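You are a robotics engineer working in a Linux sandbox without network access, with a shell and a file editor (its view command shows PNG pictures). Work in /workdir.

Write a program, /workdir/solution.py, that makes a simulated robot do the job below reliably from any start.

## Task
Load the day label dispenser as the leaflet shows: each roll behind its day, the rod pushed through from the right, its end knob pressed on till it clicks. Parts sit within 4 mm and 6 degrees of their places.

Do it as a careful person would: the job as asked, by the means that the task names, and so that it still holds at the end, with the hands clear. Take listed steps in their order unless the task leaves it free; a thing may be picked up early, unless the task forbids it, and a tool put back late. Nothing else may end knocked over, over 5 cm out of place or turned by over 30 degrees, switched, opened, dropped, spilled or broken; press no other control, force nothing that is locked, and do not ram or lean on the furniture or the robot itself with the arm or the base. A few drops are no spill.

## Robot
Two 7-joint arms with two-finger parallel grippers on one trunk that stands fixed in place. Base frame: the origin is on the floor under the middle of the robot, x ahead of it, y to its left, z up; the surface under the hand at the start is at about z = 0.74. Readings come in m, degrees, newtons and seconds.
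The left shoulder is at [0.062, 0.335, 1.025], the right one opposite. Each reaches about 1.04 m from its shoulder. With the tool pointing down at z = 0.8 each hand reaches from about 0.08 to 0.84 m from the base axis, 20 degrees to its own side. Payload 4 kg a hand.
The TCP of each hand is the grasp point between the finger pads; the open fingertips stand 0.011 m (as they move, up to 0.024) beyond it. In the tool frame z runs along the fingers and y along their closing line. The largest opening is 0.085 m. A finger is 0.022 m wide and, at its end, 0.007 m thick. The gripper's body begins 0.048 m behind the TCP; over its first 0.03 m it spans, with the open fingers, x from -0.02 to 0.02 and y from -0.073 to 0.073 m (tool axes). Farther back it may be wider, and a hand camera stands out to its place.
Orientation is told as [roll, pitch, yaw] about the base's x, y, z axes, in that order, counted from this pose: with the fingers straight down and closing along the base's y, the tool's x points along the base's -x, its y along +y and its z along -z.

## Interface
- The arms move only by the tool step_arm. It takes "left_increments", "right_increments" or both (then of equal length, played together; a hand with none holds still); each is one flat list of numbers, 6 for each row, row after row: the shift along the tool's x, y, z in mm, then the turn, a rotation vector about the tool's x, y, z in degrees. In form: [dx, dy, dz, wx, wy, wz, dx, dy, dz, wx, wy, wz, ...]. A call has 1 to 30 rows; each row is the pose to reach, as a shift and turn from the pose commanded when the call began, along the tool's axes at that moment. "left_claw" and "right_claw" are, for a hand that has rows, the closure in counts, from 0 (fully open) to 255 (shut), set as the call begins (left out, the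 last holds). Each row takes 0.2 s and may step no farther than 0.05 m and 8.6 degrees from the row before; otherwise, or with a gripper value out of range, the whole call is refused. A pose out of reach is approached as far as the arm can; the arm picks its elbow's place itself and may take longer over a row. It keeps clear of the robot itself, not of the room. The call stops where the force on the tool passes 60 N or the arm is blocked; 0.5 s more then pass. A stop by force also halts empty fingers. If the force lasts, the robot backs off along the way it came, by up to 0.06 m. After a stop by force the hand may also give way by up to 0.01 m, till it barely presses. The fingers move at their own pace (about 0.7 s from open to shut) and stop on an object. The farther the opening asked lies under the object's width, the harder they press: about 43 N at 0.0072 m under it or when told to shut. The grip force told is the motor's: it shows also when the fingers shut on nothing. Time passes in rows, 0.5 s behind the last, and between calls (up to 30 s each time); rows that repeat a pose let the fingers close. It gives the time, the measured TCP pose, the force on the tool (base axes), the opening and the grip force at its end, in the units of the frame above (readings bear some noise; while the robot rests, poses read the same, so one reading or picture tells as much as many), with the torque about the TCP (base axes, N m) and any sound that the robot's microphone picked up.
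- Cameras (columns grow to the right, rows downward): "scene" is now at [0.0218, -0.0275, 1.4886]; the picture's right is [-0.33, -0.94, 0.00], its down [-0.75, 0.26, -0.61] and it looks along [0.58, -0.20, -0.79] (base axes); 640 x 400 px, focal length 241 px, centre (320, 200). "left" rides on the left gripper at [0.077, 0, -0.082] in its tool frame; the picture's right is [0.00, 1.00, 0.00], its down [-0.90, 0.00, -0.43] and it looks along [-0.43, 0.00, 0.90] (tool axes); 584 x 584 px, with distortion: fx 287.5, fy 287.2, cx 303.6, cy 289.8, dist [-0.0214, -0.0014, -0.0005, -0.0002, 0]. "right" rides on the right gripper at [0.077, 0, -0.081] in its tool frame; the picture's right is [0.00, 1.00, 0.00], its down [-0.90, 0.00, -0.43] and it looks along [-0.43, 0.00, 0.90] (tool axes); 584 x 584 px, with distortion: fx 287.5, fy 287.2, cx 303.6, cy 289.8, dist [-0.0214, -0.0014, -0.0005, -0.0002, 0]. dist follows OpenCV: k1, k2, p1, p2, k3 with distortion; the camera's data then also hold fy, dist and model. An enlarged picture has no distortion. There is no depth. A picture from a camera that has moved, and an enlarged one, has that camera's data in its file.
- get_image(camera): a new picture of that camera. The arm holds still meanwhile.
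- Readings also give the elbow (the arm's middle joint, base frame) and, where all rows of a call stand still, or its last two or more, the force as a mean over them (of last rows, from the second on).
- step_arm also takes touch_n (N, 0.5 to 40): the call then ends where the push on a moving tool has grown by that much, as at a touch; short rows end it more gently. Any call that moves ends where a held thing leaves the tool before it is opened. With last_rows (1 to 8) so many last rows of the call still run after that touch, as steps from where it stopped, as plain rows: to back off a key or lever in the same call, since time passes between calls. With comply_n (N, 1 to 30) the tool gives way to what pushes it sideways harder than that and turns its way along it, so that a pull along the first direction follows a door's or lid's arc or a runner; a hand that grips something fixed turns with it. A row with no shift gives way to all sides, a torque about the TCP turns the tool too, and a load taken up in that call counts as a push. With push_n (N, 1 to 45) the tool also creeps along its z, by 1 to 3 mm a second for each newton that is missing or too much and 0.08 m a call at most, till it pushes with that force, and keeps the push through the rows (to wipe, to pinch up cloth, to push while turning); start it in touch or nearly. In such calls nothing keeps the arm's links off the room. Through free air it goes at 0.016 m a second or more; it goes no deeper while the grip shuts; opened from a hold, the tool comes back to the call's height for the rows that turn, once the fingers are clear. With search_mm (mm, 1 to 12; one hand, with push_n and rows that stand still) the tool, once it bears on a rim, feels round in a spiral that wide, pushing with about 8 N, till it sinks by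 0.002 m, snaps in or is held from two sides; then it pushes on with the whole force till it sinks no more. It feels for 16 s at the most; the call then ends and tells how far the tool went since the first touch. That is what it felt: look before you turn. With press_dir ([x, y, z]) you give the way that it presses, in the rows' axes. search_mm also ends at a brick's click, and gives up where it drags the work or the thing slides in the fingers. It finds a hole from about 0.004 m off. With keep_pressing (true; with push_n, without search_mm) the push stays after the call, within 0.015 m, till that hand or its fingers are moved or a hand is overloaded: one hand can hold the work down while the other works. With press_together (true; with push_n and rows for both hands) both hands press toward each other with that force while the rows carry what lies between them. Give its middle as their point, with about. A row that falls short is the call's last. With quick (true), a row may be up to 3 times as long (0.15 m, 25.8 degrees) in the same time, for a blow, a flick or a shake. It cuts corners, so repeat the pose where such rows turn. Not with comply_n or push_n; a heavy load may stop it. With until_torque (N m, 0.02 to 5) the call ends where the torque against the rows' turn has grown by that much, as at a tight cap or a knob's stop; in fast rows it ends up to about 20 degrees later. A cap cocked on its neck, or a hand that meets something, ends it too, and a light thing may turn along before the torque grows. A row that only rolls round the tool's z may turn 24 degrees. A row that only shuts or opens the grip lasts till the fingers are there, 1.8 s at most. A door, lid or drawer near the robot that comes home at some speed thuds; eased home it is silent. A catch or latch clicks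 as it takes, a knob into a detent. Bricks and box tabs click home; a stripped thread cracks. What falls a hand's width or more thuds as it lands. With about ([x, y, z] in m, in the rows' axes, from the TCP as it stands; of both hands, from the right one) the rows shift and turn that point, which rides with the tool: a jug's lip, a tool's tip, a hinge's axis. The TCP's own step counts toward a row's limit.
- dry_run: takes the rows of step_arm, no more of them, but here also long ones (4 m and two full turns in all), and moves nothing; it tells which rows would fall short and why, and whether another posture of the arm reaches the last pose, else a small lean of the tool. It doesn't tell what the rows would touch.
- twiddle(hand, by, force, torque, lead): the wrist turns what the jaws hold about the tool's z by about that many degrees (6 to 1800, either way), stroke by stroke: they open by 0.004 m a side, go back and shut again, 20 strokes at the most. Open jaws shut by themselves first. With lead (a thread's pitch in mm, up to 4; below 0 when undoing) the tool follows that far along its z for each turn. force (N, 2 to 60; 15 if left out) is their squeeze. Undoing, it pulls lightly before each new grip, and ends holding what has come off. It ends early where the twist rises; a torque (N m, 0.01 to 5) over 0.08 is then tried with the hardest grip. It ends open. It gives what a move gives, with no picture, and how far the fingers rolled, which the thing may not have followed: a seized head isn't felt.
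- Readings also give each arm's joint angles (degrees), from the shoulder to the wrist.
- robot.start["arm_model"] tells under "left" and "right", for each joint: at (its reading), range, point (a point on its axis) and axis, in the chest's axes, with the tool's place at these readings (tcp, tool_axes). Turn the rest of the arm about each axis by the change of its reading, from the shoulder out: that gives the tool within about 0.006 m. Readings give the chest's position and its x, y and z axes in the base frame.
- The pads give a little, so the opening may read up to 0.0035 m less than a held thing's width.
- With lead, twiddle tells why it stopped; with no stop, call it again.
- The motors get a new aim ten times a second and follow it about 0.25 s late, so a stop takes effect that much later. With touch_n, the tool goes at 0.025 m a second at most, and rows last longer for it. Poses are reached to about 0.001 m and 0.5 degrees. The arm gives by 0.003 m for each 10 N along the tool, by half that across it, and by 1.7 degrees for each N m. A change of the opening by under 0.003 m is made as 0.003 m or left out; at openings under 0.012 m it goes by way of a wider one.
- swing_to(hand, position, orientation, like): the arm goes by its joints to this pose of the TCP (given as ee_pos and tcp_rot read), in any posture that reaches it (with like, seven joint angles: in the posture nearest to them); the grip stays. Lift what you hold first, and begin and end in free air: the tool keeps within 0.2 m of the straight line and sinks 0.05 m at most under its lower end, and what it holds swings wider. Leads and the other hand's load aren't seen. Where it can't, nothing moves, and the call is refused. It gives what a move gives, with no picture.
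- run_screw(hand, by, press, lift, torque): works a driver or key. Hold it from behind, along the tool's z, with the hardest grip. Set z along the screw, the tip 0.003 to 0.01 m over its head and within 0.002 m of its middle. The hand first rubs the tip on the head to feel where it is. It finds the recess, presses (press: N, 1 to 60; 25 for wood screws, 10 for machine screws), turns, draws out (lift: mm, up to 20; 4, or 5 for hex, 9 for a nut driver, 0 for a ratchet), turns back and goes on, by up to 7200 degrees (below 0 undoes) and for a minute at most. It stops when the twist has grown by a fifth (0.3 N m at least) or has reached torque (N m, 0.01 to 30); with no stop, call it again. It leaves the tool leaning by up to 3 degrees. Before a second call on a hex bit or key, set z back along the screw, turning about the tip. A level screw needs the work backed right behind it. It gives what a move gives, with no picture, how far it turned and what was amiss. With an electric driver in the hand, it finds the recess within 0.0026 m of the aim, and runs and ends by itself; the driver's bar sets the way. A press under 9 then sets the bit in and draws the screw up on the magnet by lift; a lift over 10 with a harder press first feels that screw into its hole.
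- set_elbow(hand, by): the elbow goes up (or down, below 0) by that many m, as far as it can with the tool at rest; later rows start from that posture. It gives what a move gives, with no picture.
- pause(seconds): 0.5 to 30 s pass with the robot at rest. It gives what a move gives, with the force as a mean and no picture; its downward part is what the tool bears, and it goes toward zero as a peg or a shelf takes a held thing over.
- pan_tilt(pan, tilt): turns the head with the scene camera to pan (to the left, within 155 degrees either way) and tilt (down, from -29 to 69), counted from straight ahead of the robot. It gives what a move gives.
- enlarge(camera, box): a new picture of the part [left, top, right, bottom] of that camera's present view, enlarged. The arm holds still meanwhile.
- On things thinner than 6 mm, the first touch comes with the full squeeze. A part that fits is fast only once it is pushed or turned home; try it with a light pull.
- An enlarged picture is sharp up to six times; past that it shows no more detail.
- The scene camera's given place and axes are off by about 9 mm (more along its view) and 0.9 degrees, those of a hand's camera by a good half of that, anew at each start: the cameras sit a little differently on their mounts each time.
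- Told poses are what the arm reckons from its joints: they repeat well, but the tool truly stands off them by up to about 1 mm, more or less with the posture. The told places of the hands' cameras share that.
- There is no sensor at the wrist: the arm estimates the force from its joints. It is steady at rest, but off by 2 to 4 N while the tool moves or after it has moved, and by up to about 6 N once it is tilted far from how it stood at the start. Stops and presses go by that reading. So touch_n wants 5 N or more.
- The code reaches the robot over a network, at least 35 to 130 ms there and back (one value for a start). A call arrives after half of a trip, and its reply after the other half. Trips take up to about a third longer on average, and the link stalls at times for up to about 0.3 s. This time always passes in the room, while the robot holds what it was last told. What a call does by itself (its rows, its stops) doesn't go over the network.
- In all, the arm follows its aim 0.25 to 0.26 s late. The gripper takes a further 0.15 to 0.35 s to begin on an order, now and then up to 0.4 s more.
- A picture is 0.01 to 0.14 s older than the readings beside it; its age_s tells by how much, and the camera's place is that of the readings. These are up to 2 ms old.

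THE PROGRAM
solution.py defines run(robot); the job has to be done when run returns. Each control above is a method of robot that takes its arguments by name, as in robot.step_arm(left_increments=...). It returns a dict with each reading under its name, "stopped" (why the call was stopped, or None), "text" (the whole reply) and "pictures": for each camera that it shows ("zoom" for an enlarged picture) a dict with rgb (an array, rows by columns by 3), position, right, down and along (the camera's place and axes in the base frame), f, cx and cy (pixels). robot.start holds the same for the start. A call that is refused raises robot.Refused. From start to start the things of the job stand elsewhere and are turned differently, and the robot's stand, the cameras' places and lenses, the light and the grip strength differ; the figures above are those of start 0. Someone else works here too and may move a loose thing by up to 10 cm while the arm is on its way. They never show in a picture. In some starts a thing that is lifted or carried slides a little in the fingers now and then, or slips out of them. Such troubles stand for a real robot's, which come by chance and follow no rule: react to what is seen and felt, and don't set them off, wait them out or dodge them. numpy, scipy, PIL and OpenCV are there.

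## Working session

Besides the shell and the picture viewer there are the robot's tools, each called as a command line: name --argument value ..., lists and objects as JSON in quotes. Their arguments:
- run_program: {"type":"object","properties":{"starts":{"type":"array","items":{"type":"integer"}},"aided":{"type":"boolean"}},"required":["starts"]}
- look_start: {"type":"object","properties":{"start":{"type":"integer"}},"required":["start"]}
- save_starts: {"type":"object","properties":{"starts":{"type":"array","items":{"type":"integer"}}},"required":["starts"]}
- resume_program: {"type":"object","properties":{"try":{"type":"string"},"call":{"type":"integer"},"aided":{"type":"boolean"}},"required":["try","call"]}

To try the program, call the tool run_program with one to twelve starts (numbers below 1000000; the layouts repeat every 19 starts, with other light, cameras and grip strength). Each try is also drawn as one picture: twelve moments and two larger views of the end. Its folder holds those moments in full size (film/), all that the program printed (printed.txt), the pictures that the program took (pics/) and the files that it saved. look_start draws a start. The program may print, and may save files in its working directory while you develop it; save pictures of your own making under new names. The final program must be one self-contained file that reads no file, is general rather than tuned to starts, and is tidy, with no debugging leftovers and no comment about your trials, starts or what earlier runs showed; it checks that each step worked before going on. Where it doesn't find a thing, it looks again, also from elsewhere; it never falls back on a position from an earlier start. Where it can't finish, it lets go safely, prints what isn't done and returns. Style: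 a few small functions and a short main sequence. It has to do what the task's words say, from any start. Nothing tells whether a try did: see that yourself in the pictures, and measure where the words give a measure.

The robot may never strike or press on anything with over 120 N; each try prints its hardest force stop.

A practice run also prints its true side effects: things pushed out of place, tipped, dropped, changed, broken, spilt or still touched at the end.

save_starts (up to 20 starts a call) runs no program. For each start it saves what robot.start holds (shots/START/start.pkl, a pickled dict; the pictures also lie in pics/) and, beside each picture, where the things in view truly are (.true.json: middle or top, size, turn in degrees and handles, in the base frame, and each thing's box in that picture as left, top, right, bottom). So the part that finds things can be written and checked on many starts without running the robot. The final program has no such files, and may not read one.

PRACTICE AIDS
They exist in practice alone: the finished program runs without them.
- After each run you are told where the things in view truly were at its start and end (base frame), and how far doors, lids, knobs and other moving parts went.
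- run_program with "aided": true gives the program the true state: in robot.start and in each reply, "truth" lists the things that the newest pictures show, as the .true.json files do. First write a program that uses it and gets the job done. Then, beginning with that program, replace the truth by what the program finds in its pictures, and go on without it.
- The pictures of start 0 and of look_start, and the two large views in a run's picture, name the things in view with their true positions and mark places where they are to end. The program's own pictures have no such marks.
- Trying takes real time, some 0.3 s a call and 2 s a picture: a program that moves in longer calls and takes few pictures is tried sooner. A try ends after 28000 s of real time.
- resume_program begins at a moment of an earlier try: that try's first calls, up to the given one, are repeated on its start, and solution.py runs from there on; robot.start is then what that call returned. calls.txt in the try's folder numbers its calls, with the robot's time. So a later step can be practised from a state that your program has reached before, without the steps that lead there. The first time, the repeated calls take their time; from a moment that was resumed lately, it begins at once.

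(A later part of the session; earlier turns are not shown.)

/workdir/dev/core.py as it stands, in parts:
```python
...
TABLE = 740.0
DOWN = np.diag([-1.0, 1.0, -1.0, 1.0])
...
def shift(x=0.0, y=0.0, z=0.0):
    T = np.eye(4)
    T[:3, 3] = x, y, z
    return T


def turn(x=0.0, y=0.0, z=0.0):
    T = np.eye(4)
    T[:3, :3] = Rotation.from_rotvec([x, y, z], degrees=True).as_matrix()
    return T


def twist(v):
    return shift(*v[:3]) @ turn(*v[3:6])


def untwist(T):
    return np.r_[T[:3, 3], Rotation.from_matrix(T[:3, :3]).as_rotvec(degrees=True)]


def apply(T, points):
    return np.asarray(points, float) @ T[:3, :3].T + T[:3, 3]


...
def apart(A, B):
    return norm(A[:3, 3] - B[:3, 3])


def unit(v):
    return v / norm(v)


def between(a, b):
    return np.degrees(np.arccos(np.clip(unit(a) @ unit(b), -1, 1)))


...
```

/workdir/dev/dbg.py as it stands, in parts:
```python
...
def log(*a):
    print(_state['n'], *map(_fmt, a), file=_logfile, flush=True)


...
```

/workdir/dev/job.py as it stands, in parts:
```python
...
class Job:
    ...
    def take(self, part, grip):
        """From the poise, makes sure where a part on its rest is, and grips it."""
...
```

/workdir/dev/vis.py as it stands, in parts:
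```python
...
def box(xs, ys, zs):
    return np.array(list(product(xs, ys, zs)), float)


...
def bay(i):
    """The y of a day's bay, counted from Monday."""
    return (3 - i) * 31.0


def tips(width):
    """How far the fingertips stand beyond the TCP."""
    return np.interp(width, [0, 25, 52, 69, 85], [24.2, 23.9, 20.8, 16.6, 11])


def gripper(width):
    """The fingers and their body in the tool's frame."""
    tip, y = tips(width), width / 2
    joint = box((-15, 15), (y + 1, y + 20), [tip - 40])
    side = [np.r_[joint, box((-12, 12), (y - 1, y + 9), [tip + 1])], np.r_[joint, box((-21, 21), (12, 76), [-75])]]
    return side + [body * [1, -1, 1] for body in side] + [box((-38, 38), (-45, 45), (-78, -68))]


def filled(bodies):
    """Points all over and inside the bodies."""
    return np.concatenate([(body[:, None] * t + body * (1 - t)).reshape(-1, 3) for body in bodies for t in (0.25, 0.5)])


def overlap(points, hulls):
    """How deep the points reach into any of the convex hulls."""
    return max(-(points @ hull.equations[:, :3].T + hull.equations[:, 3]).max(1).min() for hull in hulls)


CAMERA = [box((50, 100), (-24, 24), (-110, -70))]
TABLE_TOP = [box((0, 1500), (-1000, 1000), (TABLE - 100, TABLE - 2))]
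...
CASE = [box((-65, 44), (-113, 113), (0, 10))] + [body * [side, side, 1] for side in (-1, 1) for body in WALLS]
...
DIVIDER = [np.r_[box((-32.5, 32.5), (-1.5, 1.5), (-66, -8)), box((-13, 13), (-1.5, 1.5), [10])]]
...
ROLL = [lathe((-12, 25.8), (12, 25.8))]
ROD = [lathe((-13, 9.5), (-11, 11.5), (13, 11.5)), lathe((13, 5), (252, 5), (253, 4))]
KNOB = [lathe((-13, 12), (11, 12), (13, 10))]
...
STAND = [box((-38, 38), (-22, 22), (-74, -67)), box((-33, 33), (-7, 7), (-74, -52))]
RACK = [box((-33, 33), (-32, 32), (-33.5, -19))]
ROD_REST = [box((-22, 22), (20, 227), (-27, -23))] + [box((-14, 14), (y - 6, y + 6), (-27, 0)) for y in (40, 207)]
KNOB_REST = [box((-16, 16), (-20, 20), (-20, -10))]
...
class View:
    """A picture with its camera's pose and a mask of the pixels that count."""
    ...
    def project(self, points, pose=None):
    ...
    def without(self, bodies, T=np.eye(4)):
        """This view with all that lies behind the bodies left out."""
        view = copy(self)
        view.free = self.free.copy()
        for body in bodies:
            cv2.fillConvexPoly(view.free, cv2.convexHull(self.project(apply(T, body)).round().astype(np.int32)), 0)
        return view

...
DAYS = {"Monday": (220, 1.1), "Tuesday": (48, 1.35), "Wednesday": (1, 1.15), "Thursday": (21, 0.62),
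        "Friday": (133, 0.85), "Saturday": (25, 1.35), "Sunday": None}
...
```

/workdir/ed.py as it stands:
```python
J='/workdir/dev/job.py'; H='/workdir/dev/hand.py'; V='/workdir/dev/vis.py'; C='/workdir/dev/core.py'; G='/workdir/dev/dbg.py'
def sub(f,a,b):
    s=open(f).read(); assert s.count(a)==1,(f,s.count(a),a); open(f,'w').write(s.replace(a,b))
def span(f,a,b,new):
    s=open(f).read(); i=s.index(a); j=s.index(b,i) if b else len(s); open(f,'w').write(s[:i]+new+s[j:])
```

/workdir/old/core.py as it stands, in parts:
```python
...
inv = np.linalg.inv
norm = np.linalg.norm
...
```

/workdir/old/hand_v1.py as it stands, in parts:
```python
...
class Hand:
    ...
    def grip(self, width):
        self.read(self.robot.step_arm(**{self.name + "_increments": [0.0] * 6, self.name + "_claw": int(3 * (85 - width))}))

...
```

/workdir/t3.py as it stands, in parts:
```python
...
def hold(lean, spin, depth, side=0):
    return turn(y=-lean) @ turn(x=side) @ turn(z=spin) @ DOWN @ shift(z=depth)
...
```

```bash
cd /workdir
cat > dev/hand.py <<'EOF'


# ---------------------------------------------------------------- parts and grips

@dataclass(eq=False)
class Part:
    name: str
    bodies: list
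    rest: list
    seat: np.ndarray                  # its place in the dispenser's frame
    width: float                      # between the fingers, in the usual grip
    play: float                       # how much wider they open for it
    near: tuple = (0, 0)              # where to begin looking for it, from the dispenser
    colour: tuple = None
    hands: tuple = ("left", "right")  # those that can put it in
    pose: np.ndarray = None           # where it is, if that is known
    seen: np.ndarray = None           # where it was last
    home: np.ndarray = None           # where it was on its rest
    astray: bool = False              # whether it may have left its rest

    @property
    def squat(self):
        return self.bodies is ROLL or self.bodies is KNOB

    def corners(self, T):
        return apply(T, np.concatenate(self.bodies))

    def lose(self):
        """Keeps its last known pose only as the place to look first."""
        self.pose, self.seen, self.astray = None, self.seen if self.pose is None else self.pose, True


@dataclass(eq=False)
class Grip:
    """A hand at H in the frame of a part at T. A usual grip is one that the part can be put in its place with."""
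    hand: "Hand"
    T: np.ndarray
    H: np.ndarray
    width: float
    gape: float
    usual: bool = True
    cost: float = 0

    @property
    def goal(self):
        return self.T @ self.H

    def resembles(self, other):
        A, B = self.goal, other.goal
        return abs(A[:3, 1] @ B[:3, 1]) > 0.9 and A[:3, 2] @ B[:3, 2] > 0.98 and apart(A, B) < 12

    def has_room(self, hulls, T=np.eye(4)):
        """Whether the gripper with its camera is clear of the hulls on its way in, and when it shuts."""
        ways = [(self.width, 0)] + [(self.gape, back) for back in (0, 15, 30, 50)]
        return all(overlap(apply(self.goal @ shift(z=-back), filled(gripper(width) + CAMERA)), hulls) < 1.1
                   for width, back in ways)


def across(hand, width, depth, back=0.0, lean=0.0, tilt=0.0):
    """The pose of a hand that shuts along x, its fingertips that deep and its camera to its own side."""
    return (shift(y=back * hand.side) @ turn(y=-lean) @ turn(x=-tilt * hand.side) @ turn(z=180 + 90 * hand.side)
            @ DOWN @ shift(z=depth - tips(width)))


def grasp(hand, part, lean, share=1.0):
    """The usual pose of the hand on a part; the more it leans, the less deep it goes, to keep off the part's rest."""
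    if part.bodies is DIVIDER:
        return turn(y=-lean) @ turn(z=180) @ DOWN @ shift(z=26 * share - 24)
    back, tilt, depth, room = (0, 0, 14, 30) if part.bodies is ROLL else (3, 8, 6, 11) if part.squat else (3.5, 25, 9, 23)
    room -= ((part.width + part.play) / 2 + 7) * np.sin(np.radians(abs(lean))) + 11 * np.sin(np.radians(tilt))
    return across(hand, part.width, max(min(room, depth * share), 3), back, lean, tilt)


def least_lean(hand, part, *poses):
    """The least lean at which the arm reaches the part at all the poses."""
    return next((lean for lean in range(0, 45, 3) if all(hand.reaches(T @ grasp(hand, part, lean)) for T in poses)), 45)


def usual_grips(hand, part, T, seat):
    flat = part.bodies is DIVIDER
    ends = [turn(z=0), turn(z=180)] if len(part.hands) == 2 else [turn(z=0)]
    effort = least_lean(hand, part, seat)
    for end, side, lean, share in product(ends, [0] if flat else [0, 180], range(-45, 46, 3), (1, 0.6, 0.25)):
        H = grasp(hand, part, lean, share)
        if hand.name in part.hands and (not flat or lean > -16 and hand.reaches(seat @ H)):
            cost = effort + 40 * (1 - share) + flat * abs(lean - effort) / 3
            yield Grip(hand, T @ end @ turn(y=side), H, part.width, part.width + part.play, True, cost)


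def other_holds(hand, part, T):
    """Where jaws fit on a fallen part: its pose, theirs on it, their width, the cost of each depth, and of the hold."""
    if part.bodies is DIVIDER:
        depths = {6: 0, 4.5: 1, 3: 3, 1.5: 30, 0: 60, -1.5: 90}
        yield T, shift(z=-33), 3, {-16: 0, -22: 24}, 100
        yield T, shift(z=-28) @ turn(x=90), 76, depths, 125
        for z, cost in (-40, 100), (-22, 110), (-55, 110):
            yield T, shift(z=z) @ turn(z=90), 65, depths, cost
    elif part.squat:
        for angle in range(0, 180, 15):
            yield T @ turn(y=angle), turn(x=90), part.width, {4: 0, 0: 5, -4: 20}, 100
        yield T, np.eye(4), np.ptp(part.bodies[0][:, 1]), {5: 0, -3: 10}, 125
    elif hand.name in part.hands and part.home is not None and T[2, 3] < TABLE + 20:
        for angle, y in product(range(45, 136, 5), range(60, 181, 20)):
            yield T @ turn(y=angle), shift(y=y) @ turn(x=90), 10, {6: 0, 4: 2, 2: 10}, abs(y - 120) / 5 - 60


def other_grips(hand, part, T):
    for pose, jaws, width, depths, cost in other_holds(hand, part, T):
        gape = min(width + (8 if part.bodies is ROD else 14), 85)
        for angle, spin, depth in product(range(0, 360, 6), (0, 180), depths):
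            H = jaws @ turn(y=angle) @ turn(z=spin) @ shift(z=depth - tips(width))
            in_the_way = abs(100 - between(H[:3, 2], DOWN[:3, 2])) / 3 if part.bodies is DIVIDER else 0
            yield Grip(hand, pose, H, width, gape, False, cost + depths[depth] + in_the_way)


def meeting(left, right):
    """How a part must be turned so that two hands on it come from above, each from its own side."""
    up, aside = -unit(left[:3, 2] + right[:3, 2] + 1e-6), unit(right[:3, 2] - left[:3, 2] + 1e-6)
    T = np.eye(4)
    T[:3, :3] = np.cross(aside, up), aside, up
    return T


# ---------------------------------------------------------------- hands

class Hand:
    """An arm with its gripper and camera. While it has a part, held is that part's pose in the tool's frame."""

    def __init__(self, robot, name):
        self.robot, self.name = robot, name
        self.side = 1 if name == "left" else -1
        self.shoulder = np.array([62.0, 335.0 * self.side, 1025.0])
        self.rest = shift(380, 440 * self.side, 980) @ turn(z=180) @ DOWN
        self.other = self.part = self.grip = self.held = None
        self.heard = ""
        self.read(robot.pause(seconds=0.5))
        self.whole = View(robot.get_image(camera=name)["pictures"][name])
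        self.lens = inv(self.pose) @ self.whole.told
        self.mount = np.eye(4)

    def read(self, reply):
        angles = Rotation.from_euler("xyz", reply[self.name + "_tcp_rot"], degrees=True).as_rotvec(degrees=True)
        self.aim = self.pose = twist(np.r_[1000 * np.array(reply[self.name + "_ee_pos"]), angles]) @ DOWN
        self.opening, self.joints = 1000 * reply[self.name + "_opening"], reply[self.name + "_joint angles"]
        self.force = np.array(reply[self.name + "_wrist_force"])
        self.heard += str(reply.get("heard"))

    def check(self, reply):
        """Raises Slipped if the fingers have lost their part."""
        told = f"({self.name} hand): the held thing left" in str(reply["stopped"])
        if self.part and (told or 1000 * reply[self.name + "_opening"] < max(self.grip.width - 5, 1.2)):
            self.part.pose, self.part = self.carried(), None
            raise Slipped

    def clicked(self):
        return "snap" in self.heard or "click" in self.heard

    def at(self, goal):
        return norm(untwist(inv(goal) @ self.pose)) < 5

    def reaches(self, T):
        return all(norm(apply(T, [0, 0, z]) - self.shoulder) < 715 for z in (-310, -360))

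    def strain(self, T):
        """How awkward a pose is; infinite for one that the arm can't take."""
        slant, spin = between(T[:3, 2], DOWN[:3, 2]), between(T[:2, 0] + 1e-6, (T[:3, 3] - self.shoulder)[:2])
        return slant + max(spin - 120, 0) if slant < 56 and spin < 155 and self.reaches(T) else np.inf

    def safe_height(self):
        """The height at which the hand and what it holds pass over all that stands on the table."""
        hang = self.pose[2, 3] - self.part.corners(self.carried())[:, 2].min() if self.part else 0
        return TABLE + max(125, 102 + hang)

    def raised(self, T):
        return shift(z=max(self.safe_height() - T[2, 3], 0)) @ T

    def leaned(self, T, angle):
        """T leaned about its origin toward the shoulder."""
        axis = unit((T[:3, 3] - self.shoulder)[1::-1] * [1, -1])
        return shift(*T[:3, 3]) @ turn(*angle * axis) @ shift(*-T[:3, 3]) @ T

    def eased(self, T):
        """T at the safe height or above, leaned as much as the reach asks."""
        T = self.raised(T)
        return next(filter(self.reaches, (self.leaned(T, angle) for angle in range(0, 13, 2))), T)

    # Moving

    def play(self, path, width=None, **options):
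        """Goes through the poses, a row for each, unless it is stopped."""
        if width is not None:
            options[self.name + "_claw"] = int(np.clip(3 * (85 - width), 0, 255))
        for i in range(0, len(path), 30):
            rows = [float(v) for T in path[i:i + 30] for v in untwist(inv(self.aim) @ T)]
            reply = self.robot.step_arm(**{self.name + "_increments": rows}, **options)
            self.read(reply)
            self.check(reply)
            self.other.check(reply)
            if reply["stopped"]:
                return
            goal = path[i:i + 30][-1]
            if apart(goal, self.pose) < 2.5:
                self.aim = goal @ twist(0.3 * untwist(inv(goal) @ self.pose))

    def move(self, *poses, step=40.0, **options):
        """Goes straight from pose to pose, in rows no longer than the step."""
        path = []
        for last, goal in zip((self.aim,) + poses, poses):
            way = untwist(inv(last) @ goal)
            n = int(max(norm(way[:3]) / step, norm(way[3:]) / 8.0)) + 1
            path += [last @ twist(way * (i + 1) / n) for i in range(n)]
        self.play(path, **options)

    def cross(self, goal, **options):
        """Up, across and down to the goal; the wrist turns the way that keeps it off its stops."""
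        up, over = self.eased(self.pose), self.eased(goal)
        far = norm(untwist(inv(up) @ over)[3:]) > 130 or up[1, 0] * over[1, 0] < 0 > up[0, 0] + over[0, 0]
        midway = [shift(*(up + over)[:3, 3] / 2) @ turn(z=180) @ DOWN] if far else []
        self.move(up, *midway, over, goal, **options)
        return self.at(goal)

    def unwind(self):
        """Rises, and swings the arm into an easy posture."""
        height = self.safe_height() + 60
        for _ in range(4):
            if self.pose[2, 3] < height - 5:
                self.move(shift(z=height - self.pose[2, 3]) @ self.pose)
        place = [0.5, 0.15 * self.side, 0.98] if self.part else list(self.rest[:3, 3] / 1000)
        with suppress(self.robot.Refused):
            reply = self.robot.swing_to(hand=self.name, position=place, orientation=[0, 0, 180],
                                        like=[0, 20, 0, 90, 0, 70, 0])
            self.read(reply)
            self.check(reply)

    def travel(self, goal, **options):
        """Goes to the goal, by way of an easier posture if need be; tells whether it got there."""
        cramped = abs(self.joints[4]) > 75 or self.joints[5] < 10 or abs(self.joints[6]) > 165
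        if not (cramped and self.other.at(self.other.rest)) and self.cross(goal, **options):
            return True
        log('unwind', self.name, self.joints, inv(goal) @ self.pose)
        self.unwind()
        return self.cross(goal, **options)

    def park(self):
        if not self.at(self.rest):
            self.travel(self.rest)

    def alone(self):
        """This hand, with the other out of its way if that is empty."""
        if not self.other.part:
            self.other.park()
        return self

    # Looking

    def facing(self, T, distance):
        """The pose from which the camera looks along the -z of T at its origin."""
        return T @ DOWN @ shift(0.15 * distance, 0, -distance) @ shift(*-self.lens[:3, 3])

    def hover(self, target, distance, spin=180, lean=0, **options):
        """Takes the camera to where it looks down on the target, leaning as much as the reach asks."""
        for angle in range(lean, 60, 3):
            T = self.raised(self.facing(self.leaned(shift(*target) @ turn(z=spin), angle), distance))
            if self.reaches(T):
                break
        self.travel(T, **options)

    def spin(self, part):
        """How far round the hand is turned while it works on the part."""
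        return 180 + 90 * self.side * part.squat

    def frame(self, points, margin):
        """The square of the camera's view that holds the points."""
        around = (points[:, None] + box(*[(-margin, margin)] * 3)).reshape(-1, 3)
        uv = self.whole.project(around, self.pose @ self.lens @ self.mount).clip(0, self.whole.size)
        half = max(np.ptp(uv, axis=0).max() / 2, 48)
        middle = ((uv.min(0) + uv.max(0)) / 2).clip(half, self.whole.size - half)
        return [int(v) for v in np.r_[middle - half, middle + half]]

    def look(self, points=None, margin=10):
        """A view from the hand's camera without the fingers, enlarged round the points if any are given."""
        if points is None:
            picture = self.robot.get_image(camera=self.name)["pictures"][self.name]
        else:
            picture = self.robot.enlarge(camera=self.name, box=self.frame(points, margin))["pictures"]["zoom"]
        view = View(picture, self.mount).without(gripper(self.opening), self.pose)
        return view.without(gripper(self.other.opening), self.other.pose) if self.other.part else view

    def survey(self, points=None, margin=10):
        """Like look, but without what the hand holds."""
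        view = self.look(points, margin)
        return view.without(self.part.bodies, self.carried()) if self.part else view

    # Holding

    def poise(self, grip):
        return self.travel(grip.goal @ shift(z=-50), width=grip.gape)

    def seize(self, part, grip):
        """From the poise, shuts the fingers on the part; backs off again if they don't find it."""
        self.move(grip.goal @ shift(z=-35), width=grip.gape)
        self.move(grip.goal, step=5, touch_n=8)
        log('reach', part.name, inv(grip.goal) @ self.pose)
        if apart(self.pose, grip.goal) < 4:
            self.play([self.aim], grip.width - 8)
            log('grip', self.opening)
            if -2 < self.opening - grip.width < (0.7 if part.bodies is KNOB and grip.usual else 1.5):
                self.part, self.grip, self.held = part, grip, inv(self.pose) @ grip.T
                return True
            self.play([self.aim], grip.gape)
        self.move(self.pose @ shift(z=-50), step=15)
        return False

    def release(self):
        self.part.pose, self.part = self.carried(), None
        self.play([self.aim], self.grip.width + 8)
        self.move(self.pose @ shift(z=-45), step=12)

    def carried(self):
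        """The held part's pose."""
        return self.pose @ self.held

    def holding(self, T):
        """The hand's pose that puts the held part at T."""
        return T @ inv(self.held)

    def slides(self):
        """The poses that the held part may have slid to."""
        pad = self.pose @ shift(z=tips(self.grip.width) - 8)
        return [pad @ twist([x, 0, z, 0, angle, 0]) @ inv(pad) @ self.carried()
                for x in (0, -5, 5) for z in (0, -4, 4, 8, 12, 16, 20, 25) for angle in (0, -5, 5, -12, 12)]

    def adopt(self, T, support):
        """Takes a sound fit as the held part's pose."""
        log('held', self.part.name, support, self.opening, inv(self.carried()) @ T)
        if support > 0.55:
            self.held = inv(self.pose) @ T
        return bool(support > 0.55)

    def feed(self, T, way, step):
        """Pushes the held part along the way to T for as long as it keeps going; gives how far short it stays."""
        before, short = np.inf, (T - self.carried())[:3, 3] @ way
        while 0.7 < short < before - 1.5:
            self.move(self.holding(T), step=step, touch_n=7)
            before, short = short, (T - self.carried())[:3, 3] @ way
        return short


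class Job:
    """The hands, the parts, and what is known of their places; base is the dispenser's pose."""

    def __init__(self, robot):
        self.robot, self.dice = robot, np.random.default_rng(0)
        self.hands = self.left, self.right = Hand(robot, "left"), Hand(robot, "right")
        self.left.other, self.right.other = self.right, self.left
        self.case = Part("dispenser", CASE, [], np.eye(4), 74, 11)
        self.dividers = [Part(f"divider {i + 1}", DIVIDER, STAND, shift(0, bay(i + 0.5), 76), 3, 20, (-80, -280))
                         for i in range(6)]
        self.rolls = [Part(f"{day} roll", ROLL, RACK, shift(0, bay(i), 35.5), 51, 20, (-140, 110), DAYS[day])
                      for i, day in enumerate(DAYS)]
        self.rod = Part("rod", ROD, ROD_REST, shift(0, -126, 38), 23, 16, (80, -240), None, ("right",))
        self.knob = Part("knob", KNOB, KNOB_REST, shift(0, 126, 38), 24, 11, (30, 220), DAYS["Wednesday"], ("left",))
        self.parts = self.dividers + self.rolls + [self.rod, self.knob]
        self.waiting = list(self.parts)
        self.base = shift(580, 0, TABLE)

    def nearest(self, point):
        return min(self.hands, key=lambda hand: norm(point - hand.shoulder)).alone()

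    def located(self):
        return [part for part in self.parts if part.pose is not None]

    def vacant(self, T):
        """Whether no part is known to be at T."""
        return all(apart(part.pose, T) > 14 for part in self.located())

    def rests(self, parts):
        return [apply(part.home, body) for part in parts if part.home is not None for body in part.rest]

    def obstacles(self, part):
        """What a hand must keep off at the part, the table first."""
        bodies = [apply(other.pose, body) for other in self.located() if other is not part for body in other.bodies]
        bodies += [apply(self.base, body) for body in CASE] + (self.rests(self.parts) if part.astray else [])
        return [ConvexHull(body) for body in TABLE_TOP + bodies]
EOF
python - <<'EOF'
from ed import *
sub(H,"def has_room(self, hulls, T=np.eye(4)):","def has_room(self, hulls):")
sub(H,"""    back, tilt, depth, room = (0, 0, 14, 30) if part.bodies is ROLL else (3, 8, 6, 11) if part.squat else (3.5, 25, 9, 23)
""","""    back, tilt, depth, room = {"rod": (3.5, 25, 9, 23), "knob": (3, 8, 6, 11)}.get(part.name, (0, 0, 14, 30))
""")
EOF
awk 'length>120{print FILENAME": "FNR": "length}' dev/hand.py
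```

```text
(no output)
```

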